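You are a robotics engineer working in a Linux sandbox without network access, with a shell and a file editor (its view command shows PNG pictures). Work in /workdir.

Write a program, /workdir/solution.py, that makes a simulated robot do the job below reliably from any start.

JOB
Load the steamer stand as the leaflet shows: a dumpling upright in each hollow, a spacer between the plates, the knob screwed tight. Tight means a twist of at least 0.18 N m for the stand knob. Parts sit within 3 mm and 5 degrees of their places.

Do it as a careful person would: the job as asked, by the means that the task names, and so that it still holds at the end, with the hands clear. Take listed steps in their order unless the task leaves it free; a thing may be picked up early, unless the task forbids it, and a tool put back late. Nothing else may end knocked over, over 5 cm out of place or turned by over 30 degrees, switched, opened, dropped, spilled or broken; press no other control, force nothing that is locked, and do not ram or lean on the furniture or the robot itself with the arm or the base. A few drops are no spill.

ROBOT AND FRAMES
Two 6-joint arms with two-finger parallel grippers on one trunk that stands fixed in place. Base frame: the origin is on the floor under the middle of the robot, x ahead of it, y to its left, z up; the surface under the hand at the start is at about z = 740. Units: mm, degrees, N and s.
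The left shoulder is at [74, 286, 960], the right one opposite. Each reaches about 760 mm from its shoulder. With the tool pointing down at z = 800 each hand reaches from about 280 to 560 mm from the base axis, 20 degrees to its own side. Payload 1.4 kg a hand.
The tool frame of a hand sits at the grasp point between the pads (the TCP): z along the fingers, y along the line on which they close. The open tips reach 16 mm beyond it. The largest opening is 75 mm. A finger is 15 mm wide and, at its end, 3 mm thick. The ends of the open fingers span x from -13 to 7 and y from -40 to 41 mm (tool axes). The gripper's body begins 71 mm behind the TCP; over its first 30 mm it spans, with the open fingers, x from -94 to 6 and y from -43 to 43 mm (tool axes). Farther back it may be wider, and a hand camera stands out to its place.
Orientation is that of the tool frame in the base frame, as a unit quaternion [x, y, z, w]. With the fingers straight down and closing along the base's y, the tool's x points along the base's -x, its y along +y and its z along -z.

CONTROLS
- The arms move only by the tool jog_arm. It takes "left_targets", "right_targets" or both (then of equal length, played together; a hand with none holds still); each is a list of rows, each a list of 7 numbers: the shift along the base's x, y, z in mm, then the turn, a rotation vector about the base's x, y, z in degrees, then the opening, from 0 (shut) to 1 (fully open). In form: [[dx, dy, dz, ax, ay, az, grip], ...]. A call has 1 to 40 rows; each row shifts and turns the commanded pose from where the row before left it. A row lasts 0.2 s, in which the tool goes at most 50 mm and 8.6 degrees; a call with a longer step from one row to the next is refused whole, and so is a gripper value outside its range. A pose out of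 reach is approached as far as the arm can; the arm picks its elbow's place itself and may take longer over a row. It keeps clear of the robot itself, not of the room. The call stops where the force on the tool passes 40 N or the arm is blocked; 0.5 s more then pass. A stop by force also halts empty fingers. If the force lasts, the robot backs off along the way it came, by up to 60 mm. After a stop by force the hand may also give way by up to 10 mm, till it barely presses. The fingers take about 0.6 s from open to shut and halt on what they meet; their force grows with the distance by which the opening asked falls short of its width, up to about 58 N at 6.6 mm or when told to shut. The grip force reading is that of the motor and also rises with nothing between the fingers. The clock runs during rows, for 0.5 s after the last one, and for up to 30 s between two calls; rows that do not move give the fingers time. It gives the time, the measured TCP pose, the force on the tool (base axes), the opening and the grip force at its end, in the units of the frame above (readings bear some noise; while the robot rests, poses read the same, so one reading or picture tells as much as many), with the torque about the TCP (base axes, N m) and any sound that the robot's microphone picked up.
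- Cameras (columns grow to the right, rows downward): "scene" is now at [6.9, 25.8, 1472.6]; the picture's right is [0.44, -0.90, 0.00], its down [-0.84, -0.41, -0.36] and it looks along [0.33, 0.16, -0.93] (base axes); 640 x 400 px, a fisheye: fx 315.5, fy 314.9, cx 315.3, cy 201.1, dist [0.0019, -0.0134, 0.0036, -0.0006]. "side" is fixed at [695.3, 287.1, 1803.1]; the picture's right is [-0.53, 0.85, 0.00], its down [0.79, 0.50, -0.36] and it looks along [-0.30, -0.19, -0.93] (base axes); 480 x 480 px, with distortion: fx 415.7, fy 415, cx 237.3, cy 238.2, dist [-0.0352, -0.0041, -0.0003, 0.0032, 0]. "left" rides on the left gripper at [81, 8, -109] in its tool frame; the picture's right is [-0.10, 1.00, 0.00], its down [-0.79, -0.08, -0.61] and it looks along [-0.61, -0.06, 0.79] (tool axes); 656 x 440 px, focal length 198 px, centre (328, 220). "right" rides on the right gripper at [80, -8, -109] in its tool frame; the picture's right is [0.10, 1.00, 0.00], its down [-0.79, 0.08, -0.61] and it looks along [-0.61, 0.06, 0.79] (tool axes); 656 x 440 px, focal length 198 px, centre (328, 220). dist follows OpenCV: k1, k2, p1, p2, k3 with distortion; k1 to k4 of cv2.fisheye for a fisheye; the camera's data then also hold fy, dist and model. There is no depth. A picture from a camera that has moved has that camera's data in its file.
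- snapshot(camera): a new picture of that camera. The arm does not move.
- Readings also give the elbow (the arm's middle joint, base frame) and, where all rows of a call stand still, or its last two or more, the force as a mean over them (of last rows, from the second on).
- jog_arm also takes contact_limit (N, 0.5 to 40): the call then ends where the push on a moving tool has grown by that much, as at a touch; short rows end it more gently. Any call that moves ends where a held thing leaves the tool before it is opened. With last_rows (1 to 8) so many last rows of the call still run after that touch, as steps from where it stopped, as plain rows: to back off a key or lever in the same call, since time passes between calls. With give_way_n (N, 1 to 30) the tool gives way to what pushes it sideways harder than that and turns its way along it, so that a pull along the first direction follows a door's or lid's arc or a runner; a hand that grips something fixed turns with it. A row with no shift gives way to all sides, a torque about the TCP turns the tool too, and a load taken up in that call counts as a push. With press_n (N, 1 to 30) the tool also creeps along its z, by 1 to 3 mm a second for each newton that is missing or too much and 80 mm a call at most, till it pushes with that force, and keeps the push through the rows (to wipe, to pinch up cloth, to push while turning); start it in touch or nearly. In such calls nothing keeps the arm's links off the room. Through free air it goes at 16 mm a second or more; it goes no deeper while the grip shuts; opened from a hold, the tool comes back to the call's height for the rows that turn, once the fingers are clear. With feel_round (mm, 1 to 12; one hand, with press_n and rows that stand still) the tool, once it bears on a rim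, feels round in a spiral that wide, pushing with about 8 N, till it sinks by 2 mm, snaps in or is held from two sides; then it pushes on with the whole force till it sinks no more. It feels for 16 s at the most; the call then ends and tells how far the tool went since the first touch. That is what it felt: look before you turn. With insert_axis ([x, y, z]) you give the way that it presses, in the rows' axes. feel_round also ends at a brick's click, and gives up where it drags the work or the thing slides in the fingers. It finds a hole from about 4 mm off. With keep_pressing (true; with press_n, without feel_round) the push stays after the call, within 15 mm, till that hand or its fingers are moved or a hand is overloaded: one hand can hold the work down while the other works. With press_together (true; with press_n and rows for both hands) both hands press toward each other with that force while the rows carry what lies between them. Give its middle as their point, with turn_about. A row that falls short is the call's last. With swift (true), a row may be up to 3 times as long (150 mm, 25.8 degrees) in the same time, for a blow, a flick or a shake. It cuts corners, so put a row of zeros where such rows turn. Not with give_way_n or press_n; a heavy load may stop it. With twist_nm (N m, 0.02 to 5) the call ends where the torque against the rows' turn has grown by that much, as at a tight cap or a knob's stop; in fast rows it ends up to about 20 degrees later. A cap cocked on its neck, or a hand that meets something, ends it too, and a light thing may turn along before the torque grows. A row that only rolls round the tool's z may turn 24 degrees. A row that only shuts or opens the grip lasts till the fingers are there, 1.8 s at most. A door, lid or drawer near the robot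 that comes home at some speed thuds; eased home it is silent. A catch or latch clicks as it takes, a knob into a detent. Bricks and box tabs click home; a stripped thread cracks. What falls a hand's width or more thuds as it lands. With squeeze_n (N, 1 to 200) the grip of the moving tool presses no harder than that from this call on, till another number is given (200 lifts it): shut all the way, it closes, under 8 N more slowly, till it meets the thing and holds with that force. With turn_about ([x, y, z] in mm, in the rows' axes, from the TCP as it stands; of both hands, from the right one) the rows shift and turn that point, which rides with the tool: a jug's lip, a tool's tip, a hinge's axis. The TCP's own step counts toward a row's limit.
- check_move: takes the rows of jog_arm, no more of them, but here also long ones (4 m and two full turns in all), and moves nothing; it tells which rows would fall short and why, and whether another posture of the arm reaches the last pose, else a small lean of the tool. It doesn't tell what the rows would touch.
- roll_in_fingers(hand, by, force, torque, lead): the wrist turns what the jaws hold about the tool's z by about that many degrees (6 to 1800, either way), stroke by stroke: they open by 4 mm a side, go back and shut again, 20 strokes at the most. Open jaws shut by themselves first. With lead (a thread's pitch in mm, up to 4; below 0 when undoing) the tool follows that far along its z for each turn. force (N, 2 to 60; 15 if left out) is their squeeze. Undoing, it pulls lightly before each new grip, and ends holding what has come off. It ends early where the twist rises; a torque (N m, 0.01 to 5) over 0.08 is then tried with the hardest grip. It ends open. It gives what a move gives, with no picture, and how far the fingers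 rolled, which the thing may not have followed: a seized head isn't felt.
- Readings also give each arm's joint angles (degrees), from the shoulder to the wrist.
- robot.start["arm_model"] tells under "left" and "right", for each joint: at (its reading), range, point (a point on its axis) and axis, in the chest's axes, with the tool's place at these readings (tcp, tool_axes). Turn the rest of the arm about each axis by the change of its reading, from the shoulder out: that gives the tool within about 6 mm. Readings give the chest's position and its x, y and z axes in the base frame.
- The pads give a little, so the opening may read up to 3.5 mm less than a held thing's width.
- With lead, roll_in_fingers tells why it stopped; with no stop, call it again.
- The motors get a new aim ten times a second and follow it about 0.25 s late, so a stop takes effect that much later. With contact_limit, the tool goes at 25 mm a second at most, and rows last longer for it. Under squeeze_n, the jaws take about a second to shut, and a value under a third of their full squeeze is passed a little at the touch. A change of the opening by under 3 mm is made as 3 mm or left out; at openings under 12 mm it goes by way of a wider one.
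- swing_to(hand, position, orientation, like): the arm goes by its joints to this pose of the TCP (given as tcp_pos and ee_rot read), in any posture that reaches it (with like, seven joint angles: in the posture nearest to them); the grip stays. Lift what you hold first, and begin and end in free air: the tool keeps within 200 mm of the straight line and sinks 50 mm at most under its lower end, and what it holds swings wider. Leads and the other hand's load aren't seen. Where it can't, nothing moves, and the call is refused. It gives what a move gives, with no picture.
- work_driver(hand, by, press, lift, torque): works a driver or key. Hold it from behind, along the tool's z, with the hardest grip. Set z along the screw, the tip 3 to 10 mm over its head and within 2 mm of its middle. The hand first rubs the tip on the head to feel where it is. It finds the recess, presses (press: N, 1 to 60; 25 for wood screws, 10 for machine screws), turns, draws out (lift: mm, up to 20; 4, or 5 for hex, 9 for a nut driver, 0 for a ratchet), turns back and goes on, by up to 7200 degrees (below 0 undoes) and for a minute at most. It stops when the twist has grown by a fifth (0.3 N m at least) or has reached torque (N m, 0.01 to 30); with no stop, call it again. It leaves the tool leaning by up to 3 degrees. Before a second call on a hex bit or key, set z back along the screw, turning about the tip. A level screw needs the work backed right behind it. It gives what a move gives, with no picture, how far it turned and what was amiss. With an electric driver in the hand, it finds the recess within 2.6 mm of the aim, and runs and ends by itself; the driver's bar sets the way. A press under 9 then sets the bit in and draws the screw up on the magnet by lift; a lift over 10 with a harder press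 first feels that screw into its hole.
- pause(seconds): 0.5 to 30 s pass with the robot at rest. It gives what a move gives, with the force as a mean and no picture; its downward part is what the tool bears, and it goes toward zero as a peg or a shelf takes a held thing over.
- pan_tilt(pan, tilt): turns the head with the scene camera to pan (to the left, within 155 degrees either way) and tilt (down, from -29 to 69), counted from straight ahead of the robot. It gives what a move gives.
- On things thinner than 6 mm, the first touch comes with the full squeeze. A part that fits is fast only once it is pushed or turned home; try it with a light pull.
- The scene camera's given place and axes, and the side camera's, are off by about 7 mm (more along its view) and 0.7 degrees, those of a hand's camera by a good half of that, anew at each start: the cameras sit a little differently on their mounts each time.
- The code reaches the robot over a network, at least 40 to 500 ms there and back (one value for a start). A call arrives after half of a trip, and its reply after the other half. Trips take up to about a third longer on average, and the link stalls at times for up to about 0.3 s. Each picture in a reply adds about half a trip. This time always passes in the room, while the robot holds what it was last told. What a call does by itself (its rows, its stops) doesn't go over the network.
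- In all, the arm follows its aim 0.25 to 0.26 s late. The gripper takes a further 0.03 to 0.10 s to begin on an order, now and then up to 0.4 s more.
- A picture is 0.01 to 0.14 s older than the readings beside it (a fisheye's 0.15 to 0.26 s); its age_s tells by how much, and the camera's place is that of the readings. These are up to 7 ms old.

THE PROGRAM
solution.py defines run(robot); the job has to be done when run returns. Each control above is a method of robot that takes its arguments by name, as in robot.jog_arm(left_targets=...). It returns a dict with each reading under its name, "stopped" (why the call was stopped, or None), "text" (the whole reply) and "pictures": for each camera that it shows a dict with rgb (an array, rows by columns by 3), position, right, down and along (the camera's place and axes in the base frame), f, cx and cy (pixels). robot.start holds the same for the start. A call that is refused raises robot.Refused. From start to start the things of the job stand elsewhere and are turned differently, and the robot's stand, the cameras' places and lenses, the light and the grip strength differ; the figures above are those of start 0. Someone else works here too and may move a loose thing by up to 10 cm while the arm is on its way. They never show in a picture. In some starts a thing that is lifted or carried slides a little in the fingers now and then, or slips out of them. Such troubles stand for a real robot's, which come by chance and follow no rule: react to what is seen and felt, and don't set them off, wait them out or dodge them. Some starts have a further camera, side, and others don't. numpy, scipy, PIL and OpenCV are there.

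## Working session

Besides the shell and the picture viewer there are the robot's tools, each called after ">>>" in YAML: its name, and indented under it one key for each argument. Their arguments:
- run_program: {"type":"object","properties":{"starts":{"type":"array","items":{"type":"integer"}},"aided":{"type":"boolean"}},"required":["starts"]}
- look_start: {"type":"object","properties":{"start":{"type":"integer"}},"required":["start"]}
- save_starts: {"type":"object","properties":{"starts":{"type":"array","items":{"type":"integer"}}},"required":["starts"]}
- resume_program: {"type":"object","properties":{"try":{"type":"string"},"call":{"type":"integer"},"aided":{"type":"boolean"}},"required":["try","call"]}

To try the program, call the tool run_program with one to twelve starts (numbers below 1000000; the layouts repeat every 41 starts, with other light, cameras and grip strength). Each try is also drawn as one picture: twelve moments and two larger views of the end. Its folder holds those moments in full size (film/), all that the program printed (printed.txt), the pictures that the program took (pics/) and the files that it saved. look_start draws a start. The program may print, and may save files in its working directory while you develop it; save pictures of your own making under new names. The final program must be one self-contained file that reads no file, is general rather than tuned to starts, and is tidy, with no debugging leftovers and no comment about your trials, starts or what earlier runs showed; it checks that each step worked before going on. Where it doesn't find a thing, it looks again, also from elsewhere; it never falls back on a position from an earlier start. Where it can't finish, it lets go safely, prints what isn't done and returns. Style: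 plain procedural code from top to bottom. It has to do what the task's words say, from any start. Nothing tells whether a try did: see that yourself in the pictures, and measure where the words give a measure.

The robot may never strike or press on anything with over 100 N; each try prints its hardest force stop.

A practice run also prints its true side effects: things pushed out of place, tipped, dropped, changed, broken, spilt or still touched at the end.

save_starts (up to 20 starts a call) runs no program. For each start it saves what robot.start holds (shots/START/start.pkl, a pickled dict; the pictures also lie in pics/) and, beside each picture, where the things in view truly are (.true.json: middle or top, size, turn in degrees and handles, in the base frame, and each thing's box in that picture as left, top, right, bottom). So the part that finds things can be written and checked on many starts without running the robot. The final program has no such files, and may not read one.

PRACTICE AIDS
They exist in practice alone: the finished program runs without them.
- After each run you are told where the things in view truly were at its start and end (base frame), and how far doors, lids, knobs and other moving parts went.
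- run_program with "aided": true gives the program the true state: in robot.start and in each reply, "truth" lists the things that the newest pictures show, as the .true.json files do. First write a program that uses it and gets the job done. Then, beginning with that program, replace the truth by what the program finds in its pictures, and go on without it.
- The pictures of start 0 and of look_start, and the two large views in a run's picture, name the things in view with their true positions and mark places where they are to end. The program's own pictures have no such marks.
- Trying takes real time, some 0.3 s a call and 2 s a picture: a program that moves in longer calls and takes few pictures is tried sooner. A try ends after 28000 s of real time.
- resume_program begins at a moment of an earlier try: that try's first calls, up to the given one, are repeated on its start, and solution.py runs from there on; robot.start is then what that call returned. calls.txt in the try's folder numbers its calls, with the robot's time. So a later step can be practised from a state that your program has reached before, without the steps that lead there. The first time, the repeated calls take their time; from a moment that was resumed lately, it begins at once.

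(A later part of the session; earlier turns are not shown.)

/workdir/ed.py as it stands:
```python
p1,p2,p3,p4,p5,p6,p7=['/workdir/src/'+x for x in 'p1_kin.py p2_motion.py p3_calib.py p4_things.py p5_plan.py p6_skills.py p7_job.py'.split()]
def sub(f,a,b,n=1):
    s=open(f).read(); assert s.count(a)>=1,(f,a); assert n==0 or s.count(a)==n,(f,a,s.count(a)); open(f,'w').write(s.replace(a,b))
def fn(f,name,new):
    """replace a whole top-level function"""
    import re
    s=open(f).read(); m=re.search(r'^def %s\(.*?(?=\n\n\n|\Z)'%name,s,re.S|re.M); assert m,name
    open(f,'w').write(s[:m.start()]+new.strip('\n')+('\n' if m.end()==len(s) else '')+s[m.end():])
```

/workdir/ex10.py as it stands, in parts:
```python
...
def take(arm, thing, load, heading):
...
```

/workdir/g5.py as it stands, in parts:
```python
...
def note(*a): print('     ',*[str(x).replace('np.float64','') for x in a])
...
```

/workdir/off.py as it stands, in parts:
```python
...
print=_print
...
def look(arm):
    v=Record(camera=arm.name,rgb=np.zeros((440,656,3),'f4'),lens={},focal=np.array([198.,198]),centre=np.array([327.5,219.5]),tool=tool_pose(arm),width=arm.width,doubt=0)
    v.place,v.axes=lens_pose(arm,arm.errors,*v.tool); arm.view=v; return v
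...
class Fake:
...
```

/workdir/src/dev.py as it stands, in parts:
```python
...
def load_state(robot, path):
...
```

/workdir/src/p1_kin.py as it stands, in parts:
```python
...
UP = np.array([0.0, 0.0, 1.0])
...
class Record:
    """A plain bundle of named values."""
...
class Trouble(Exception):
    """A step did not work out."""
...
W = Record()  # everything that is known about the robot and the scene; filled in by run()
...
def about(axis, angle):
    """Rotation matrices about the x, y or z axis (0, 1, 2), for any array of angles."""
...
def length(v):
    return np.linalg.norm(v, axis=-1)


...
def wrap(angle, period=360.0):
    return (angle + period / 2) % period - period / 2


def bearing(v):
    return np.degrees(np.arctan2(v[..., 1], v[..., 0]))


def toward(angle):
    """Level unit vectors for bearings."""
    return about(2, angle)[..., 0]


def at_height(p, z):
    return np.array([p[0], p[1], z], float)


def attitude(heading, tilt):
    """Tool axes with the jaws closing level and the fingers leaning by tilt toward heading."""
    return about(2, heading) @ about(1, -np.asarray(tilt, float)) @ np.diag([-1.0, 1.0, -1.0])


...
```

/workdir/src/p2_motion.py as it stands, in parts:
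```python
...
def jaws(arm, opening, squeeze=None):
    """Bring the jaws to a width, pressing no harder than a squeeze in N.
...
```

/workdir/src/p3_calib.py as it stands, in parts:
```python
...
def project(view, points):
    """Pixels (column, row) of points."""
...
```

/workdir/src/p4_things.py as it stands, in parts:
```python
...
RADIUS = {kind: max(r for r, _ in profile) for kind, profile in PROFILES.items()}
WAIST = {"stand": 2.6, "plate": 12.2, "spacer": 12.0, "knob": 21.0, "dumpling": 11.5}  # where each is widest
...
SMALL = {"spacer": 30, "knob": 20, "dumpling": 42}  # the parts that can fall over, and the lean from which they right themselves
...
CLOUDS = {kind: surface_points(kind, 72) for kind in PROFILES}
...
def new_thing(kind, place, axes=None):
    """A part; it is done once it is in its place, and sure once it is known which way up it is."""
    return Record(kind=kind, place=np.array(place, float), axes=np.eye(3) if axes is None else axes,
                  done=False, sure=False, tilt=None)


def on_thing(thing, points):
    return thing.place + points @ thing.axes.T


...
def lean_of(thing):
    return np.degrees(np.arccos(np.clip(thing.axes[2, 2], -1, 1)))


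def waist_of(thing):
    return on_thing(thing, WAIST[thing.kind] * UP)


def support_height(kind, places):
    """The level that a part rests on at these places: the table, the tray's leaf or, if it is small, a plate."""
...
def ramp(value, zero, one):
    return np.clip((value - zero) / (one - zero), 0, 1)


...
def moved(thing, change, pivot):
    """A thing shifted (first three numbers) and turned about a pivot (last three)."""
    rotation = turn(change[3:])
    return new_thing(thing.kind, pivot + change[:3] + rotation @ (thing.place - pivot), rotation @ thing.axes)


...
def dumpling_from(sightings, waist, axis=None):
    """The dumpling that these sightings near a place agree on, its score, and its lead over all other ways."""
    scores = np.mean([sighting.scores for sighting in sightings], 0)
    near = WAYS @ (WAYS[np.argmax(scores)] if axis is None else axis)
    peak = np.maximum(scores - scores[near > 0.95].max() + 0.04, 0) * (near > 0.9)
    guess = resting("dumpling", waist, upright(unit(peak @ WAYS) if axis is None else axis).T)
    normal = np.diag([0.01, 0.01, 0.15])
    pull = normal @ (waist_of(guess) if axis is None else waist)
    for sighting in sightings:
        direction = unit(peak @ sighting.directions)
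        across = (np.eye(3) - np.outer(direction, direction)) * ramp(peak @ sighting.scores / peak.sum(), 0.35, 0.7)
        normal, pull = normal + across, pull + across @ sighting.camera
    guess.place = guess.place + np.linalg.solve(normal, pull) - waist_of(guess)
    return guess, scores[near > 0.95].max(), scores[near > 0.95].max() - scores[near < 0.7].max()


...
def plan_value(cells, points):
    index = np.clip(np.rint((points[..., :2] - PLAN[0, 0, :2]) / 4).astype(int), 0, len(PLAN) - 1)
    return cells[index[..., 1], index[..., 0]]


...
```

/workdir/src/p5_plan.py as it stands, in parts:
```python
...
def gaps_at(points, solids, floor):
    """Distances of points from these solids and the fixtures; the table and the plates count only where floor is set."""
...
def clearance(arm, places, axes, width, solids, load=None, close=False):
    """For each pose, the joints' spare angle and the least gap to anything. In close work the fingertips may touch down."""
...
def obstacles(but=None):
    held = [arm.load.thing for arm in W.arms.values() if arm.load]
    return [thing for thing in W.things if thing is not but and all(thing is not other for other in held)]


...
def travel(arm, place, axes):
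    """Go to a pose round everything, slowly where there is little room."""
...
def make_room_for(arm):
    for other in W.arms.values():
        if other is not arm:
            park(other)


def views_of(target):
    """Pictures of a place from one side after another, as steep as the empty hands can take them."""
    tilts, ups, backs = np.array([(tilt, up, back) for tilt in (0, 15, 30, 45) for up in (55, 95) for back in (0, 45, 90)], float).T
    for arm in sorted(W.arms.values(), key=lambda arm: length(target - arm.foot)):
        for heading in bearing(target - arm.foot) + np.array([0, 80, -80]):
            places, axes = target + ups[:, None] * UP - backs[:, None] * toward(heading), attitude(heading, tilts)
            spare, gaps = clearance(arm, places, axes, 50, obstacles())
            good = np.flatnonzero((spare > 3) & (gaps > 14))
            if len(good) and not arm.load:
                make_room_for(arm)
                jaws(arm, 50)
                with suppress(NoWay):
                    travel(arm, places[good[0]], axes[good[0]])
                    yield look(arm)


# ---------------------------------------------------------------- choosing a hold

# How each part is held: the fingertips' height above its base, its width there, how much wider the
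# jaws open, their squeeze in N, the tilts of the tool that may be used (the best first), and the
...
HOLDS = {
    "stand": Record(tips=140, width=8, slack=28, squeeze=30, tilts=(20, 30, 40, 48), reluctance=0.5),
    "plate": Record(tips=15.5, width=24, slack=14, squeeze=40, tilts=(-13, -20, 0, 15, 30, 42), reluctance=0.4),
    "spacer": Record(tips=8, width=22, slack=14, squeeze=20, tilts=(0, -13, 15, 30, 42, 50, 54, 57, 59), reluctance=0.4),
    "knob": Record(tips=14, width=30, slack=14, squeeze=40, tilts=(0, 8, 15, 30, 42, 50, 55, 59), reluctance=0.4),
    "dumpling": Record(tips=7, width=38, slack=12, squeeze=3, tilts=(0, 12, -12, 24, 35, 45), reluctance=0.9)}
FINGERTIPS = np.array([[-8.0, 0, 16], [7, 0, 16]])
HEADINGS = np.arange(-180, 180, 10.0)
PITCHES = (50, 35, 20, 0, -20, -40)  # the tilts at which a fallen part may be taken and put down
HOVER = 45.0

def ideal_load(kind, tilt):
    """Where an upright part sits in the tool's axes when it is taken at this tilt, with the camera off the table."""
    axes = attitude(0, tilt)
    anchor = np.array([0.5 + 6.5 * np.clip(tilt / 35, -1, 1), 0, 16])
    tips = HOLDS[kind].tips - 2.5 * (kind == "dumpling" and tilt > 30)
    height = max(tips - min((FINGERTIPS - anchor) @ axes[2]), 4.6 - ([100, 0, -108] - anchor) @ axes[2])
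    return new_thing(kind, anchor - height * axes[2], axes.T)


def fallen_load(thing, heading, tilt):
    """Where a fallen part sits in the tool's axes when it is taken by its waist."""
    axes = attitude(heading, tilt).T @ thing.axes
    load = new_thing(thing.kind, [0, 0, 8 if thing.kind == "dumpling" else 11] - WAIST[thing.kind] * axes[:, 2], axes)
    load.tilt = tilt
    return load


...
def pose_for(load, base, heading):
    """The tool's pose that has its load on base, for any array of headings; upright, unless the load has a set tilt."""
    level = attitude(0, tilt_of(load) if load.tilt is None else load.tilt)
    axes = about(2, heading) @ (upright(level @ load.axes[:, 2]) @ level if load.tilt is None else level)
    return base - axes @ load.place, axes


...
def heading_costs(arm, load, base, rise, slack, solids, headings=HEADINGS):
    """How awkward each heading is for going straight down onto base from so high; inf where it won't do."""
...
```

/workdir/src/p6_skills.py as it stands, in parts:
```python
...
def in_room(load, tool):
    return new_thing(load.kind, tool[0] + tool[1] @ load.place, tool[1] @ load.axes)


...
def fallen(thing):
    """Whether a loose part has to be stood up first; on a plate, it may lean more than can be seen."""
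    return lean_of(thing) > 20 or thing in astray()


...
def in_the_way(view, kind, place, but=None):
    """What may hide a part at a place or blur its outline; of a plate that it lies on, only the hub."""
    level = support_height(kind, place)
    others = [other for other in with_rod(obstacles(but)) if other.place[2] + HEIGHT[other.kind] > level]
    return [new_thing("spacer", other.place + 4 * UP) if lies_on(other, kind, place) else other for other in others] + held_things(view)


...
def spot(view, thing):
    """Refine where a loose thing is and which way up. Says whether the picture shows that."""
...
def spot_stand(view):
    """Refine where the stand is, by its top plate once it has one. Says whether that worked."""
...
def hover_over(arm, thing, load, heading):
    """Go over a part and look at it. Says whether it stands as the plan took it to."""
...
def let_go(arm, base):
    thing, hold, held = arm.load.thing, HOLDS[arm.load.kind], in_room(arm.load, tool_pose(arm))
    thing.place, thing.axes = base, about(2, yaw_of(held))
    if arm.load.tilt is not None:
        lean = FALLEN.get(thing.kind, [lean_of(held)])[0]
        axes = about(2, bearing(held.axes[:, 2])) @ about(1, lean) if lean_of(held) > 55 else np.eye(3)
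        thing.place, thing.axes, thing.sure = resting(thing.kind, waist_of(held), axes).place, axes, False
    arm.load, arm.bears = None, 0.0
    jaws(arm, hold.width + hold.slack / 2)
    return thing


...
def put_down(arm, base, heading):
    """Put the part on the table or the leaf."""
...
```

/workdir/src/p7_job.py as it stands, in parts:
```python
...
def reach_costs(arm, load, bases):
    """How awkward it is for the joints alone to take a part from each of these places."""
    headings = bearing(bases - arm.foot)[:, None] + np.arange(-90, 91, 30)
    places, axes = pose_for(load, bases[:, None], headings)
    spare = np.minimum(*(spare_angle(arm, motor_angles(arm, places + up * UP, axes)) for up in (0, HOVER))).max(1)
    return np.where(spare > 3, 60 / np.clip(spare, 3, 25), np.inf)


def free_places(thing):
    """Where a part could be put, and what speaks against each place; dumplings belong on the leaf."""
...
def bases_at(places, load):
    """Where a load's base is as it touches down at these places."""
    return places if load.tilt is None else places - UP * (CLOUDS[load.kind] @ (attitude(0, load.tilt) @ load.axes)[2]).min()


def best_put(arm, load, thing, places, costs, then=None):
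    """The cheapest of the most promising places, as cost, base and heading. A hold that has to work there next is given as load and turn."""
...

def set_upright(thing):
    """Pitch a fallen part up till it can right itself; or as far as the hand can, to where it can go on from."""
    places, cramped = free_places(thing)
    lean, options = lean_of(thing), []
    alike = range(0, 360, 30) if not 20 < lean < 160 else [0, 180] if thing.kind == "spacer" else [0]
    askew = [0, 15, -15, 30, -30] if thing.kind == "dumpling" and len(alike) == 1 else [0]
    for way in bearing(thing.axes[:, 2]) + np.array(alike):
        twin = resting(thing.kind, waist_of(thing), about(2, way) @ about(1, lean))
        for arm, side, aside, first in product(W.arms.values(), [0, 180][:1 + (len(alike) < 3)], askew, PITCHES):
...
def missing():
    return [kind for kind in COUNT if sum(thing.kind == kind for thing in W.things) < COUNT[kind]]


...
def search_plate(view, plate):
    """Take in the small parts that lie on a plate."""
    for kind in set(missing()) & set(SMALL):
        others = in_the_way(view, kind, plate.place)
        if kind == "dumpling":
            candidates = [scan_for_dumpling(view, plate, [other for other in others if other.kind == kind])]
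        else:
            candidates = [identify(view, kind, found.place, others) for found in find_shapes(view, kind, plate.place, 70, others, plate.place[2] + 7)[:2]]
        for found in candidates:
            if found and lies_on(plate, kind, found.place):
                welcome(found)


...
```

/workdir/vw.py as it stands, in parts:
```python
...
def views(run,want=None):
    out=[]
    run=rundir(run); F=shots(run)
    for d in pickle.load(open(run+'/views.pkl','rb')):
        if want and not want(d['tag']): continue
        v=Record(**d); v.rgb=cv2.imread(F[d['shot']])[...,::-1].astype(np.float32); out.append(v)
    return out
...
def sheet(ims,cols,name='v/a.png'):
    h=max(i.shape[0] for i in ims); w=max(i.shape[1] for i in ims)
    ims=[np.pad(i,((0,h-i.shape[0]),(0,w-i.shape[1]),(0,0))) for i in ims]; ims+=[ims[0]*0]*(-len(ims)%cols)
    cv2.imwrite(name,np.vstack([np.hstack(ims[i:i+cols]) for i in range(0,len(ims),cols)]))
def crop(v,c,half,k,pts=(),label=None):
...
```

```bash
cd /workdir; for s in 0 2 9 18 20 22; do echo "=== $s"; grep -E "RELEASE|UPRIGHT|study|found rice|found (dum|spa|kno)|PRINT Try|identify" runs/035_start$s/log.txt | awk -F'[][ ]' '$2>100' | sed -E 's/ +/ /g' | cut -c1-170 | uniq -f2 | head -42; done
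```

```text
=== 0
[106 235s] RELEASE dumpling tray [ 366. -144. 744.] 70
[109 239s] PRINT Trying again: DELIBERATE drop.
[115 248s] found dumpling [ 401.91 -121.79 744. ] 0.0 T [-4.9 0.8 -3. ] tilt 103
[119 258s] study [ 402.46 -136.06 765.19] 100 107 0.87 0.21 T [ 0.5 -3.7 -0.6] tilt 103
[123 262s] study [ 402.87 -135.99 765.05] 99 108 0.88 0.21 T [ 0.4 -3.7 -0.7] tilt 103
[123 262s] UPRIGHT dumpling [ 402.87 -135.99 765.05] 99 108 -> [414. 128. 744.98] left pick 288 35 -40 left 24 70.0 cost 12.3 16.5
[315 610s] RELEASE dumpling stack [311.34 -16.3 826. ] 50
[318 614s] PRINT Trying again: DELIBERATE drop.
[325 639s] found dumpling [ 464.26 -111.21 744. ] 0.0 T [-14.3 -32.8 0. ] tilt 0
[339 686s] found dumpling [ 288.47 -124.11 740. ] 0.0 T [ 26.5 -28.9 4. ] tilt 0
[375 802s] found dumpling [ 286.59 -124.57 744. ] 0.0 T [ 28.4 -28.4 0. ] tilt 0
[383 819s] found dumpling [ 304.01 -372.38 744. ] 0.0 T [24. 16.4 0. ] tilt 0
[393 836s] found dumpling [ 470.58 -113.69 744. ] 0.0 T [-20.6 -30.3 0. ] tilt 0
[401 852s] found dumpling [ 472.17 -115.05 744. ] 0.0 T [-22.2 -28.9 0. ] tilt 0
[407 863s] found dumpling [ 288.22 -125.58 744. ] 0.0 T [ 26.8 -27.4 0. ] tilt 0
[426 916s] found dumpling [723.34 409.71 740. ] 0.0 T [-413.3 -329.7 25. ] tilt 0
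[430 922s] study [715.31 414.61 760.9 ] 106 -92 0.45 0.04 T [-357.6 -367.5 29.8] tilt 0
[434 926s] study [714.78 414.46 760.85] 106 -91 0.43 0.02 T [-357.3 -367.3 29.9] tilt 0
[436 930s] found dumpling [ 484.63 -316.59 744. ] 0.0 T [-88.6 -35.4 0. ] tilt 0
[497 1044s] RELEASE dumpling table [430. -32. 740.] 70
[500 1048s] PRINT Trying again: DELIBERATE drop.
[506 1060s] found dumpling [459.98 -59.29 740. ] 0.0 T [-4. -5.7 -7. ] tilt 125
[510 1070s] study [465.91 -50.81 766.67] 127 -139 0.82 0.12 T [ 2.2 -4. -1.4] tilt 125
[514 1074s] study [466.5 -50.34 765.24] 119 -139 0.80 0.13 T [ 2.6 -3.3 -2.3] tilt 125
[550 1188s] found dumpling [ 303.26 -372.2 744. ] 0.0 T [24.7 16.2 0. ] tilt 0
[562 1213s] found dumpling [670.24 18.75 740. ] 0.0 T [-214.2 -83.7 -7. ] tilt 125
[567 1228s] study [662.8 16.62 762.63] 111 58 0.44 0.01 T [-216.5 -97.5 -2.2] tilt 125
[571 1231s] study [661. 17.27 762.39] 111 58 0.45 0.02 T [-214.8 -98.1 -2. ] tilt 125
[576 1247s] study [670.19 18.31 754.68] 92 94 0.41 0.02 T [-212.7 -103.2 -1. ] tilt 125
[595 1302s] found dumpling [722.86 409.66 740. ] 0.0 T [-412.9 -329.7 25. ] tilt 0
[599 1308s] study [717.59 415.4 761.68] 107 -89 0.44 0.03 T [-360.7 -368.3 29.4] tilt 0
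[603 1312s] study [716.08 415.21 761.33] 107 -90 0.44 0.02 T [-358.9 -368.1 29.6] tilt 0
[605 1316s] UPRIGHT dumpling [466.5 -50.34 765.24] 119 -139 -> [ 350. -176. 750.53] right pick 55 50 -40 left 32 -50.0 cost 14.1 8.2
[635 1369s] study [ 354.2 -177.95 756.69] 60 124 0.81 0.08 T [ 1.7 -4.4 -0.5] tilt 44
[639 1378s] study [ 350.82 -178.49 756.77] 54 111 0.84 0.22 T [ 1.2 -4.7 -2.3] tilt 44
[639 1378s] UPRIGHT dumpling [ 350.82 -178.49 756.77] 54 111 -> [ 350. -176. 745.03] right pick 111 0 50 left 4 -30.0 cost 6.5 6.9
[717 1529s] RELEASE spacer table [414. -32. 740.] 30
[720 1533s] PRINT Trying again: DELIBERATE drop.
[722 1535s] found spacer [408.02 -33.57 740. ] 0.0 T [ 1. -4.4 -2. ] tilt 90
[727 1550s] identify spacer ['0.12 90 156', '0.01 90 168', '-0.06 90 144'] -0.06
[742 1604s] found dumpling [ 304.63 -375.3 744. ] 0.0 T [23.4 19.3 0. ] tilt 0
[809 1796s] found dumpling [722.93 409.72 740. ] 0.0 T [-412.9 -329.7 25. ] tilt 0
=== 2
[110 242s] RELEASE dumpling tray [ 398. -192. 744.] 70
[113 246s] PRINT Trying again: DELIBERATE drop.
[119 255s] found dumpling [ 413.77 -215.72 744. ] 0.0 T [-7.8 1.7 1. ] tilt 70
[124 264s] study [ 423.6 -210.48 762.13] 85 -170 0.88 0.10 T [ 2.1 -0.3 1.2] tilt 70
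[128 268s] study [ 423.6 -210.42 762.25] 85 -170 0.86 0.11 T [ 2.1 -0.3 1.2] tilt 70
[132 278s] study [ 423.85 -210.56 762.38] 86 -171 0.83 0.18 T [ 1.9 -0.4 1.3] tilt 70
[132 278s] UPRIGHT dumpling [ 423.85 -210.56 762.38] 86 -171 -> [ 382. -496. 747.92] right pick 38 20 -40 left 38 -120.0 cost 15.6 16.0
[324 632s] RELEASE dumpling stack [324.41 -19.07 826. ] 50
[327 636s] PRINT Trying again: DELIBERATE drop.
[335 657s] found dumpling [339.38 -11.96 826.2 ] 0.0 T [-7.4 -4. -0.2] tilt 71
[339 664s] study [348.21 -10.85 842.52] 78 -162 0.75 0.12 T [ 2.4 0.8 -0.5] tilt 71
[343 668s] study [348.66 -10.84 842.92] 80 -164 0.76 0.13 T [ 2.4 -0. -0.4] tilt 71
[343 668s] UPRIGHT dumpling [348.66 -10.84 842.92] 80 -164 -> [ 398. -192. 746.07] right pick 15 50 -40 left 9 -100.0 cost 9.7 10.3
[425 839s] RELEASE dumpling table [478. -80. 740.] 95
[428 842s] PRINT Trying again: DELIBERATE drop.
[434 856s] found dumpling [ 301.21 -399.27 744. ] 0.0 T [28.8 18.3 0. ] tilt 0
[447 893s] found dumpling [462.93 -40.01 740. ] 0.0 T [-4.9 0. 1. ] tilt 57
[452 909s] study [472.23 -38.64 752.86] 57 88 0.40 0.09 T [-14.6 -18.2 -2.6] tilt 57
[456 913s] study [474.99 -39.93 753.36] 59 92 0.41 0.06 T [-16.1 -17.3 -2.5] tilt 57
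[478 979s] found dumpling [ 301.67 -400.61 744. ] 0.0 T [28.3 19.6 0. ] tilt 0
[488 998s] found dumpling [462.75 -36.47 740. ] 0.0 T [-4.7 -3.5 1. ] tilt 57
[492 1005s] study [473.73 -43.82 754.14] 64 92 0.41 0.03 T [-14.8 -14.1 -1.9] tilt 57
[496 1009s] study [480.53 -43.55 754.96] 65 96 0.45 0.07 T [-20.5 -14.6 -2.1] tilt 57
[500 1019s] study [472.58 -46.35 754.6 ] 70 158 0.40 0.01 T [ 3. -0.5 -0.3] tilt 57
[504 1031s] found dumpling [462.4 -36.52 740. ] 0.0 T [-4.4 -3.5 1. ] tilt 57
[508 1037s] study [480.13 -43.04 755.64] 68 97 0.47 0.09 T [-19.6 -15.4 -1.8] tilt 57
[512 1041s] study [480.73 -43.14 755.52] 68 98 0.48 0.09 T [-19.9 -15.2 -1.9] tilt 57
[516 1051s] study [473.08 -46.17 755.85] 76 159 0.42 0.02 T [ 3.1 -0.8 0.5] tilt 57
[525 1080s] found dumpling [ 485.76 -151.4 744. ] 0.0 T [-15.8 -28.6 0. ] tilt 0
[533 1105s] found dumpling [ 484.03 -152.05 744. ] 0.0 T [-14. -27.9 0. ] tilt 0
[545 1143s] found dumpling [749.8 93.13 740. ] 0.0 T [-291.8 -133.1 1. ] tilt 57
[549 1149s] study [741.72 84.91 762.4 ] 110 66 0.45 0.03 T [-291.2 -142.1 5.6] tilt 57
[553 1153s] study [741.51 84.87 762.38] 110 66 0.45 0.03 T [-291.1 -142. 5.6] tilt 57
[557 1166s] found dumpling [ 303.16 -361.56 744. ] 0.0 T [ 26.8 -19.4 0. ] tilt 0
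[567 1190s] found dumpling [751.11 92.99 740. ] 0.0 T [-293.1 -133. 1. ] tilt 57
[571 1197s] study [742.56 85.08 762.13] 109 66 0.45 0.02 T [-292.1 -142.4 5.6] tilt 57
[575 1201s] study [741.47 85.28 761.94] 109 66 0.46 0.04 T [-291. -142.6 5.8] tilt 57
[628 1290s] PRINT Trying again: the right arm stopped short: stopped in row 8 (right hand): the held thing left the tool; the commanded pose is now the measured one.
[636 1302s] found spacer [ 737.8 -122.13 740. ] 0.0 T [ 5.2 0.1 -2. ] tilt 90
[636 1302s] found dumpling [ 300.1 -399.26 744. ] 0.0 T [29.9 18.3 0. ] tilt 0
[640 1312s] identify spacer ['0.26 90 168', '0.19 90 156', '0.01 90 144', '0.01 90 132'] -0.09
[652 1348s] found dumpling [732.56 478.41 740. ] 0.0 T [-274.6 -518.4 1. ] tilt 57
=== 9
[102 209s] RELEASE dumpling tray [382. 80. 744.] 70
[105 212s] PRINT Trying again: DELIBERATE drop.
[107 214s] found dumpling [417.05 105.57 744. ] 0.0 T [-34.1 -1.6 -3. ] tilt 104
[119 236s] found dumpling [391.99 106.29 744. ] 0.0 T [-9. -2.3 -3. ] tilt 104
[123 244s] study [400.72 96.49 767.72] 112 143 0.81 0.15 T [-2.8 -3.4 0.8] tilt 104
[127 249s] study [400.83 96.7 766.65] 106 144 0.83 0.18 T [-2.2 -3.8 0.1] tilt 104
[127 249s] PRINT Trying again: neither arm can set the fallen dumpling upright.
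=== 18
[103 260s] RELEASE dumpling tray [414. 16. 744.] 70
[106 265s] PRINT Trying again: DELIBERATE drop.
[116 288s] found dumpling [435.48 38.19 744. ] 0.0 T [-2.5 0.8 0. ] tilt 71
[120 299s] study [443.07 29.92 761.86] 83 145 0.89 0.12 T [ 6.3 -2.2 0. ] tilt 71
[124 305s] study [442.88 29.46 761.8 ] 83 144 0.89 0.07 T [ 6.2 -2.1 0. ] tilt 71
[128 316s] study [441.99 29.18 760.72] 79 141 0.88 0.21 T [ 6.3 -2.5 -0.5] tilt 71
[128 316s] PRINT Trying again: neither arm can set the fallen dumpling upright.
=== 20
[107 253s] RELEASE dumpling tray [ 382. -128. 744.] 70
[110 258s] PRINT Trying again: DELIBERATE drop.
[120 279s] found dumpling [ 414.57 -162.69 744. ] 0.0 T [-6.6 -3.3 1. ] tilt 57
[124 288s] study [ 416.13 -151.9 758.28] 67 -122 0.92 0.21 T [ 1.9 1.4 -0.9] tilt 57
[128 294s] study [ 416.24 -151.92 758.25] 67 -123 0.93 0.15 T [ 2. 1.3 -0.9] tilt 57
[128 294s] UPRIGHT dumpling [ 416.24 -151.92 758.25] 67 -123 -> [ 382. -448. 743.19] right pick 71 20 -40 left 15 -110.0 cost 12.2 17.2
[331 727s] RELEASE dumpling stack [277.12 65.15 826. ] 70
[334 732s] PRINT Trying again: DELIBERATE drop.
[349 786s] found dumpling [ 272.6 -349.67 744. ] 0.0 T [28.4 17.7 0. ] tilt 0
[387 914s] found dumpling [ 282.44 -109.89 744. ] 0.0 T [ 26.6 -18.1 0. ] tilt 0
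[397 942s] found dumpling [ 284.45 -103.04 744. ] 0.0 T [ 24.5 -25. 0. ] tilt 0
[407 962s] found dumpling [830.88 85.95 740. ] 0.0 T [-385.9 -219.9 4. ] tilt 0
[464 1075s] RELEASE dumpling table [414. -48. 740.] 70
[467 1079s] PRINT Trying again: DELIBERATE drop.
[473 1093s] found dumpling [429.41 -41.82 740. ] 0.0 T [-6.4 -2.2 0. ] tilt 71
[477 1104s] study [427.33 -25.37 761.14] 99 -102 0.90 0.17 T [-0.2 0.7 2.1] tilt 71
[481 1109s] study [427.98 -27.12 757.79] 83 -107 0.89 0.05 T [1. 2.1 0. ] tilt 71
[485 1119s] study [429.17 -27.39 756.67] 79 -110 0.91 0.21 T [ 0.8 1.8 -0.2] tilt 71
[485 1119s] UPRIGHT dumpling [429.17 -27.39 756.67] 79 -110 -> [ 334. -192. 746.04] right pick 69 50 -20 left 9 30.0 cost 6.7 7.9
[575 1304s] RELEASE spacer table [398. -48. 740.] 50
[578 1308s] PRINT Trying again: DELIBERATE drop.
[580 1310s] found spacer [405.78 -62.72 740. ] 0.0 T [0.2 1.7 0. ] tilt 180
[585 1324s] identify spacer ['0.32 0 0', '0.22 90 36', '0.09 90 48', '0.01 90 24'] 0.32
[705 1563s] RELEASE dumpling stack [364.17 51.31 878. ] 70
[708 1568s] PRINT Trying again: DELIBERATE drop.
[719 1593s] found dumpling [344.08 95.97 878.2 ] 0.0 T [ 2.9 1. -2.2] tilt 3
[723 1600s] UPRIGHT dumpling [347.24 96.23 878.2 ] 0 0 -> [ 350. -160. 744.] left pick 330 50 50 left 0 -40.0 cost 5.6 8.5
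[770 1702s] PRINT Trying again: neither arm can move the dumpling.
=== 22
[110 252s] RELEASE dumpling tray [382. 0. 744.] 70
[113 256s] PRINT Trying again: DELIBERATE drop.
[122 278s] found dumpling [362.84 6.9 744. ] 0.0 T [ 0.2 -1.9 0. ] tilt 71
[127 298s] study [357.9 -13.37 761.42] 81 73 0.90 0.24 T [-0.4 -0.6 -0.6] tilt 71
[131 302s] study [357.91 -13.65 761.78] 82 74 0.90 0.24 T [-0.3 -0.4 -0.4] tilt 71
[131 302s] UPRIGHT dumpling [357.91 -13.65 761.78] 82 74 -> [462. 208. 741.54] left pick 254 35 -40 left 7 80.0 cost 15.1 17.9
[191 420s] RELEASE dumpling plate [389.91 628.72 752. ] 70
[194 424s] PRINT Trying again: DELIBERATE drop.
[200 435s] found dumpling [ 290.51 -223.37 744. ] 0.0 T [24.5 22.4 0. ] tilt 0
[213 467s] found dumpling [398.26 589.45 751.88] 0.0 T [ -8.3 7.6 -10.9] tilt 92
[217 477s] study [401.79 581.17 769.29] 82 140 0.86 0.12 T [ 3.6 3.3 -10.8] tilt 92
[221 482s] study [402.69 580.97 771.02] 90 140 0.86 0.15 T [ 2.7 3.2 -9.9] tilt 92
[221 482s] UPRIGHT dumpling [402.69 580.97 771.02] 90 140 -> [334. 464. 740.09] left pick 320 50 -40 left 0 -50.0 cost 6.5 18.4
[225 494s] UPRIGHT dumpling [396.43 593.28 767.15] 90 140 -> [302. 464. 743.19] left pick 320 35 -40 left 15 -40.0 cost 7.5 16.2
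[234 511s] PRINT Trying again: the dumpling has left the fingers.
[238 516s] found dumpling [386.26 607.45 752.2 ] 0.0 T [ 12.7 -13.4 -15.2] tilt 121
[242 528s] study [374.33 595.45 771.03] 89 -33 0.58 0.00 T [ 8. 9.6 -14.1] tilt 121
[246 532s] study [395.74 589.65 761.25] 44 170 0.59 0.02 T [ 17. 2.1 -18.6] tilt 121
[250 542s] study [373.6 594.51 772.2 ] 95 -28 0.48 0.03 T [ 8. 9.1 -13.2] tilt 121
[255 556s] study [376.81 596.71 765.63] 93 -27 0.50 0.08 T [ 4.6 6.7 -7.3] tilt 121
[259 566s] found dumpling [ 289.29 -223.04 744. ] 0.0 T [25.7 22. 0. ] tilt 0
[268 586s] found dumpling [581.72 540.84 740. ] 0.0 T [-182.7 53.2 -3. ] tilt 121
[272 595s] study [571.43 536.57 762.15] 104 22 0.35 0.00 T [-190.3 50. -0.2] tilt 121
[276 600s] study [568.27 526.33 762.13] 106 25 0.36 0.01 T [-186.6 59.4 0.5] tilt 121
[280 609s] found dumpling [407.26 583.45 752.2 ] 0.0 T [ -8.3 10.6 -15.2] tilt 121
[284 619s] study [407.66 576.7 777.36] 120 126 0.71 0.11 T [ 1.7 3.4 -10.3] tilt 121
[288 624s] study [407.77 576.46 777.04] 118 126 0.70 0.11 T [ 1.8 3.5 -10.5] tilt 121
[292 634s] study [411.39 578.22 770.85] 120 126 0.70 0.13 T [-2.3 1.9 -3.6] tilt 121
[292 634s] UPRIGHT dumpling [411.39 578.22 770.85] 120 126 -> [302. 464. 746.72] left pick 321 50 -40 left 33 -40.0 cost 11.4 15.2
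[297 651s] UPRIGHT dumpling [400.09 589.95 775.13] 120 126 -> [302. 464. 746.72] left pick 321 50 -40 left 33 -40.0 cost 11.5 15.2
[301 657s] UPRIGHT dumpling [390.63 599.27 775.52] 120 126 -> [302. 464. 746.72] left pick 321 50 -40 left 33 -40.0 cost 14.1 15.2
[310 673s] PRINT Trying again: the dumpling has left the fingers.
[314 677s] found dumpling [407.26 583.45 752.2 ] 0.0 T [ -8.3 10.6 -15.2] tilt 121
[318 689s] study [407.76 576.53 777.32] 119 125 0.71 0.12 T [ 1.4 3.4 -10.4] tilt 121
[322 694s] study [407.73 576.68 777.31] 119 125 0.72 0.12 T [ 1.5 3.3 -10.4] tilt 121
[322 694s] UPRIGHT dumpling [407.73 576.68 777.31] 119 125 -> [302. 464. 746.53] left pick 320 50 -40 left 33 -40.0 cost 11.2 15.2
[326 705s] UPRIGHT dumpling [399.23 590.14 774.24] 119 125 -> [302. 464. 746.53] left pick 320 50 -40 left 33 -40.0 cost 11.5 15.3
[330 712s] UPRIGHT dumpling [390.65 599.79 775.42] 119 125 -> [302. 464. 746.53] left pick 320 50 -40 left 33 -40.0 cost 14.0 15.3
[339 728s] PRINT Trying again: the dumpling has left the fingers.
[343 732s] found dumpling [407.26 583.45 752.2 ] 0.0 T [ -8.3 10.6 -15.2] tilt 121
[347 743s] study [408.13 576.12 776.79] 117 126 0.70 0.08 T [ 1.5 3.6 -10.7] tilt 121
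[351 748s] study [408.04 576.48 777.01] 118 126 0.71 0.10 T [ 1.5 3.4 -10.5] tilt 121
```

```bash
cd /workdir && cat > u1.py <<'EOF'
import off,sys,glob
from off import *
def last(run,n=-1):
    F=sorted(glob.glob('runs/%s/state_*'%run),key=lambda f:int(f.split('_')[-1][:-4])); load_state(Fake(None),F[n])
if __name__=='__main__':
  for run in ('035_start9','035_start18','035_start2'):
    last(run); t=[t for t in W.things if fallen(t) and not t.done][0]; w=waist_of(t)
    print(run,t.kind,w,lean_of(t),bearing(t.axes[:,2]),'stand',W.stand.place,'rim',plan_value(W.walls[0][0],w),[ (o.kind,round(length((waist_of(o)-w)[:2]))) for o in W.things if o is not t and length((waist_of(o)-w)[:2])<RADIUS[o.kind]+60])
    for arm in W.arms.values():
        for first in PITCHES+(55,59):
            out=''
            for a in range(0,360,15):
                h=bearing(t.axes[:,2])+a; load=fallen_load(t,h,first); p,ax=pose_for(load,t.place,np.array([h]))
                sp,g=clearance(arm,p,ax,HOLDS[t.kind].width+HOLDS[t.kind].slack,obstacles(t),close=True)
                out+='%3s'%('.' if sp[0]<1.5 else int(min(g[0],99)))
            if out.strip('. '): print(arm.name[0],'%3d'%first,out)
EOF
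python3 u1.py 2>&1 | tail -50
```

```text
035_start9 dumpling [391.85 103.07 763.35] 106.64945940400447 144.64129988760374 stand [372.96 224.76 740.  ] rim 10.7876 [('plate', 123), ('dumpling', 55)]
l  50   .  .  .  .  .  .  . -1 -6 -6 -6 -6 -1 -1 -1  0  0  0  0  .  .  .  .  .
l  35   .  .  .  .  .  .  0  6  4 -2  0  0  0  0  0  0  0  0  0  4  .  .  .  .
l  20   .  .  .  .  .  0  0  2  4 -1  0  0  0  0  0  0  0  0  2  3  .  .  .  .
l   0   .  .  .  .  .  2  2  2  4  2  2  2  2  2  2  2  2  2  2  2  5  .  .  .
l -20   .  .  .  .  0  0  2  2  2  0  .  .  .  .  .  0  0  0  0  1 -2  .  .  .
l -40   .  .  .  .  0 -1 -6 -3  .  .  .  .  .  .  .  .  .  . -6 -6 -9 -6  .  .
l  55   .  .  .  .  .  .  . -5 -6 -6 -6 -6  0  0  0  0  0  0  0  .  .  .  .  .
l  59   .  .  .  .  .  .  . -3 -6 -7 -7 -5 -2 -2 -2 -2 -2 -2 -2  .  .  .  .  .
r  50   .  .  .  .  .  .  .  .  .  .  .  .  . -1 -1  0  0  0  0 -5-11 -8  0 -8
r  35   .  .  .  .  .  .  .  .  .  .  .  .  0  0  0  0  0  0  0  4  3  4  2  0
r  20   0  .  .  .  .  .  .  .  .  .  .  .  0  0  0  0  0  0  2  3  5  3  2  0
r   0   2  2  2  .  .  .  .  .  .  .  2  2  2  .  .  .  .  .  .  .  .  .  .  .
r -20   0  0  0  .  .  .  .  .  .  . -1  0  .  .  .  .  .  .  .  .  .  .  .  .
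r -40   . -5 -1  .  .  .  .  .  .  .-11 -8  .  .  .  .  .  .  .  .  .  .  .  .
r  55   .  .  .  .  .  .  .  .  .  .  .  .  .  0  0  0  0  0 -2 -5-13-14  0-11
r  59   .  .  .  .  .  .  .  .  .  .  .  .  . -2 -2 -2 -2 -2 -2 -5-14-14 -2-11
035_start18 dumpling [433.2   36.27 762.91] 79.01395611737145 141.10638439577818 stand [372.22 161.52 740.  ] rim 10.0 [('plate', 139), ('dumpling', 54)]
l  50   .  .  .  .  .  .  0  0 -1 -6 -6 -9 -6 -1  0  0  0  0  0  .  .  .  .  .
l  35   .  .  .  .  .  .  0  0  4  5  0 -1  0  0  0  0  0  0  0  0  .  .  .  .
l  20   .  .  .  .  .  0  0  0  2  2  0 -1  0  0  0  0  0  0  0  2  .  .  .  .
l   0   .  .  .  .  .  1  1  1  1  1  1  1  1  1  1  1  1  1  1  1  1  .  .  .
l -20   .  .  .  .  0  0  0  2  2  .  .  .  .  .  .  .  .  0  0  0  2  .  .  .
l -40   .  .  .  .-13-14-14  .  .  .  .  .  .  .  .  .  .  . -1 -5 -6  .  .  .
l  55   .  .  .  .  .  .  .  2  0 -6 -7 -7 -6  0  0  0  0 -2 -2  .  .  .  .  .
l  59   .  .  .  .  .  .  . -3 -3 -6 -7 -9 -6 -3 -3 -3 -3 -3 -6  .  .  .  .  .
r  50   .  .  .  .  .  .  .  .  .  .  .  . -6  0  0  0  0  0  0  0-12 -4 -6  0
r  35   0  .  .  .  .  .  .  .  .  .  .  0  0  0  0  0  0  0  0  0  2  3  2  0
r  20   0  .  .  .  .  .  .  .  .  . -4  0  0  0  0  0  0  0  0  2  2  2  2  0
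r   0   1  1  .  .  .  .  .  .  .  .  1  1  1  1  .  .  .  .  .  .  .  1  1  1
r -20   0  0  .  .  .  .  .  .  .  0 -1  0  .  .  .  .  .  .  .  .  .  .  .  0
r -40  -6 -6  .  .  .  .  .  .  . -6-11-11  .  .  .  .  .  .  .  .  .  .  .  .
r  55   .  .  .  .  .  .  .  .  .  .  .  . -6  0  0  0 -2 -2 -7 -6-12 -9-13 -2
r  59   .  .  .  .  .  .  .  .  .  .  .  . -6 -3 -3 -3 -3 -4 -6 -5-10 -8-12 -3
035_start2 spacer [ 736.71 -122.86  751.  ] 90.0 168.0 stand [357.22 -53.41 740.  ] rim 223.5752 []
r  55   .  .  .  .  .  .  .  .  .  .  .  .  .  . -9  .  .  .  .  .  .  .  .  .
r  59   .  .  .  .  .  .  .  .  .  .  .  .  .-13-13-13  .  .  .  .  .  .  .  .
```

```bash
cd /workdir && cat > e1.py <<'EOF'
from ed import *
sub(p4,'normal = np.diag([0.01, 0.01, 0.15])','normal = np.diag([0.01, 0.01, 0.15 if axis is None else 0.01])')
fn(p5,'views_of','''def views_of(target):
    """Pictures of a place from one side after another, the clearest first, as steep as the empty hands can take them."""
    tilts, ups, backs = np.array(list(product((0, 15, 30, 45), (55, 95), (0, -45, 45, 90))), float).T
    others, options = [thing for thing in obstacles() if length(waist_of(thing) - target) > 12], []
    for arm, side in product([arm for arm in W.arms.values() if not arm.load], (0, 80, -80)):
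        heading = bearing(target - arm.foot) + side
        places, axes = target + ups[:, None] * UP - backs[:, None] * toward(heading), attitude(heading, tilts)
        spare, gaps = clearance(arm, places, axes, 50, obstacles())
        sight = target + np.linspace(0.2, 1, 14)[:, None, None] * (places + axes @ arm.lens - target)
        hidden = ramp(gaps_at(sight, others, np.ones(sight.shape[:2], bool)).min(0), 15, 0)
        costs = np.where((spare > 3) & (gaps > 14), 6 * hidden + tilts / 15 + ups / 50 + abs(backs) / 60, np.inf)
        options.append((costs.min() + abs(side) / 160 + length(target - arm.foot) / 100, arm, places[np.argmin(costs)], axes[np.argmin(costs)]))
    for cost, arm, place, axes in sorted(options, key=lambda option: option[0]):
        if np.isfinite(cost):
            make_room_for(arm)
            jaws(arm, 50)
            with suppress(NoWay):
                travel(arm, place, axes)
                yield look(arm)''')
fn(p5,'ideal_load','''def ideal_load(kind, tilt, tips=None):
    """Where an upright part sits in the tool's axes when it is taken at this tilt, with the camera off the table."""
    axes = attitude(0, tilt)
    anchor = np.array([0.5 + 6.5 * np.clip(tilt / 35, -1, 1), 0, 16])
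    tips = tips or HOLDS[kind].tips - 2.5 * (kind == "dumpling" and tilt > 30)
    height = max(tips - min((FINGERTIPS - anchor) @ axes[2]), 4.6 - ([100, 0, -108] - anchor) @ axes[2])
    return new_thing(kind, anchor - height * axes[2], axes.T)''')
fn(p5,'fallen_load','''def fallen_load(thing, heading, tilt, depth=7):
    """Where a fallen part sits in the tool's axes when the fingertips reach so far below its waist."""
    rise = WAIST[thing.kind] * thing.axes[2, 2] - (CLOUDS[thing.kind] @ thing.axes[2]).min()
    standing, axes = ideal_load(thing.kind, tilt, rise - depth), attitude(heading, tilt).T @ thing.axes
    load = new_thing(thing.kind, on_thing(standing, rise * UP) - WAIST[thing.kind] * axes[:, 2], axes)
    load.tilt = tilt
    return load''')
fn(p7,'set_upright','''def ways_to_pitch(thing):
    """For each arm and each tilt that it may end with, the best hold on a fallen part; the cheapest first.

    Jaws that come askew turn a hard part till it lies square between them; a spacer also end to end.
    """
    askew = wrap(HEADINGS, 90 if thing.kind == "spacer" else 180) * (20 < lean_of(thing) < 160)
    picks, ways = bearing(thing.axes[:, 2]) + HEADINGS, {}
    tilts = PITCHES + {"dumpling": (), "spacer": (54, 57), "knob": (55, 59)}[thing.kind]
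    for arm, first, depth in product(W.arms.values(), tilts, (7, 3.5)):
        centred = fallen_load(thing, 0, first, depth)
        centred.place = waist_of(centred)
        costs = heading_costs(arm, centred, waist_of(thing), HOVER, HOLDS[thing.kind].slack, obstacles(thing), picks)
        for n in np.flatnonzero(np.isfinite(costs) & (abs(askew) <= 30)):
            spin = askew[n] * (thing.kind != "dumpling")
            load = fallen_load(thing, picks[n] - spin, first, depth)
            for last in PITCHES if first in PITCHES else (50,):
                left = lean_of(in_room(load, (0, attitude(0, last))))
                left = min(left, 180 - left) if thing.kind == "spacer" else left
                cost = costs[n] + abs(askew[n]) / 15 + 7 / depth + max(left, 10) / 6 + 8 * (left > SMALL[thing.kind]) + abs(last - first) / 60
                if (arm.name, last) not in ways or cost < ways[arm.name, last].cost:
                    ways[arm.name, last] = Record(arm=arm, load=load, pick=picks[n], spin=spin, last=last, left=left, cost=cost)
    return sorted(ways.values(), key=lambda way: way.cost)


def set_upright(thing):
    """Pitch a fallen part up till it can right itself; or lay it down so that the hand can do that next."""
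    places, cramped = free_places(thing)
    for way in ways_to_pitch(thing):
        pitched = Record(**{**vars(way.load), "tilt": way.last})
        laid = in_room(pitched, (0, attitude(0, way.last)))
        further = bearing(laid.axes[:, 2]) + 180
        then = (fallen_load(laid, further, max(PITCHES)), further) if way.left > SMALL[thing.kind] else None
        costs = cramped / 2 + reach_costs(way.arm, pitched, bases_at(places, pitched)) + length(places - thing.place) / 150
        cost, base, heading = best_put(way.arm, pitched, thing, places, costs, then)
        if np.isfinite(cost):
            note("UPRIGHT", thing.kind, thing.place, "%d %d" % (lean_of(thing), bearing(thing.axes[:, 2])), "->", base, way.arm.name, "pick %d" % way.pick, way.spin, way.load.tilt, way.last, "left %d" % way.left, heading, "cost %.1f %.1f" % (way.cost, cost))
            if hover_over(way.arm, thing, way.load, way.pick):
                squared = moved(thing, np.r_[np.zeros(5), way.spin], waist_of(thing))
                thing.place, thing.axes = squared.place, squared.axes
                take(way.arm, thing, way.load, way.pick)
                way.arm.load.tilt = way.last
                put_down(way.arm, bases_at(at_height(base, support_height(thing.kind, base)), way.arm.load), heading)
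            return
    raise Trouble(f"neither arm can set the fallen {thing.kind} upright")''')
sub(p6,'''        axes = about(2, bearing(held.axes[:, 2])) @ about(1, lean) if lean_of(held) > 55 else np.eye(3)
''','''        lying = 55 < lean_of(held) < (125 if thing.kind == "spacer" else 181)
        axes = about(2, bearing(held.axes[:, 2])) @ about(1, lean) if lying else np.eye(3)
''')
sub(p7,'''    for kind in set(missing()) & set(SMALL):
        others = in_the_way(view, kind, plate.place)''','''    for kind in set(missing()) & set(SMALL):
        spot_stand(view) if plate.done else spot(view, plate)
        others = in_the_way(view, kind, plate.place)''')
EOF
python3 e1.py; cat > u2.py <<'EOF'
from u1 import *
for run in ('035_start9','035_start18','035_start2'):
    last(run); t=[t for t in W.things if fallen(t) and not t.done][0]; t0=time.time()
    for w in ways_to_pitch(t)[:3]: print(run,w.arm.name,round(w.pick),w.spin,w.load.tilt,w.last,round(w.left),round(w.cost,1),waist_of(w.load))
    print(time.time()-t0)
    for k in range(3):
        if fallen(t):
            try: set_upright(t)
            except Trouble as e: print(e); break
    print(time.time()-t0)
EOF
python3 u2.py 2>&1 | tail -30; cat > u3.py <<'EOF'
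from g5 import *
ims=[]
for run,P in (('035_start0',[(723,409),(670,18),(288,-124),(470,-113)]),('035_start2',[(750,93),(732,478),(301,-399),(485,-151)]),('035_start20',[(831,86)]),('035_start22',[(581,541)])):
    vs=[v for v in vw.views(run,lambda t:t=='head')]
    for p in P:
        v=vs[2]; ims.append(vw.crop(v,project(v,np.array([*p,755.])),40,3,label=str(p)))
vw.sheet(ims,5)
EOF
python3 u3.py 2>&1 | tail
```

```text
035_start9 left -35 0.0 35 -40 32 15.4 [ 4.99  0.   13.13]
035_start9 right -25 0.0 35 -40 33 18.8 [ 4.99  0.   13.13]
035_start9 left -35 0.0 35 -20 52 26.4 [ 4.99  0.   13.13]
0.7351858615875244
   2 UPRIGHT dumpling [400.83  96.7  766.65] 106 144 -> [398.  368.  746.3] left pick -35 0.0 35 -40 left 31 100.0 cost 15.4 15.9
2.859320640563965
035_start18 left -39 0.0 35 -40 4 12.2 [ 4.99  0.   13.13]
035_start18 right -39 0.0 35 -40 4 13.1 [ 4.99  0.   13.13]
035_start18 right 141 0.0 -20 50 9 13.2 [-2.58  0.   14.25]
0.6785070896148682
   2 UPRIGHT dumpling [441.99  29.18 760.72] 79 141 -> [366.   304.   740.84] left pick -38 0.0 35 -40 left 4 80.0 cost 12.2 17.9
2.682091236114502
035_start2 right -2 10.0 57 50 83 38.2 [10.41  0.   18.21]
0.06441712379455566
   12 UPRIGHT spacer [ 748.45 -125.35  751.  ] 90 168 -> [ 718.   -176.    750.92] right pick -2 10.0 57 50 left 83 10.0 cost 38.2 10.6
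   12 UPRIGHT spacer [ 718.11 -175.98  751.  ] 90 -169 -> [ 414. -496.  740.] right pick -349 0.0 50 -40 left 0 -120.0 cost 8.4 12.6
3.2726542949676514
```

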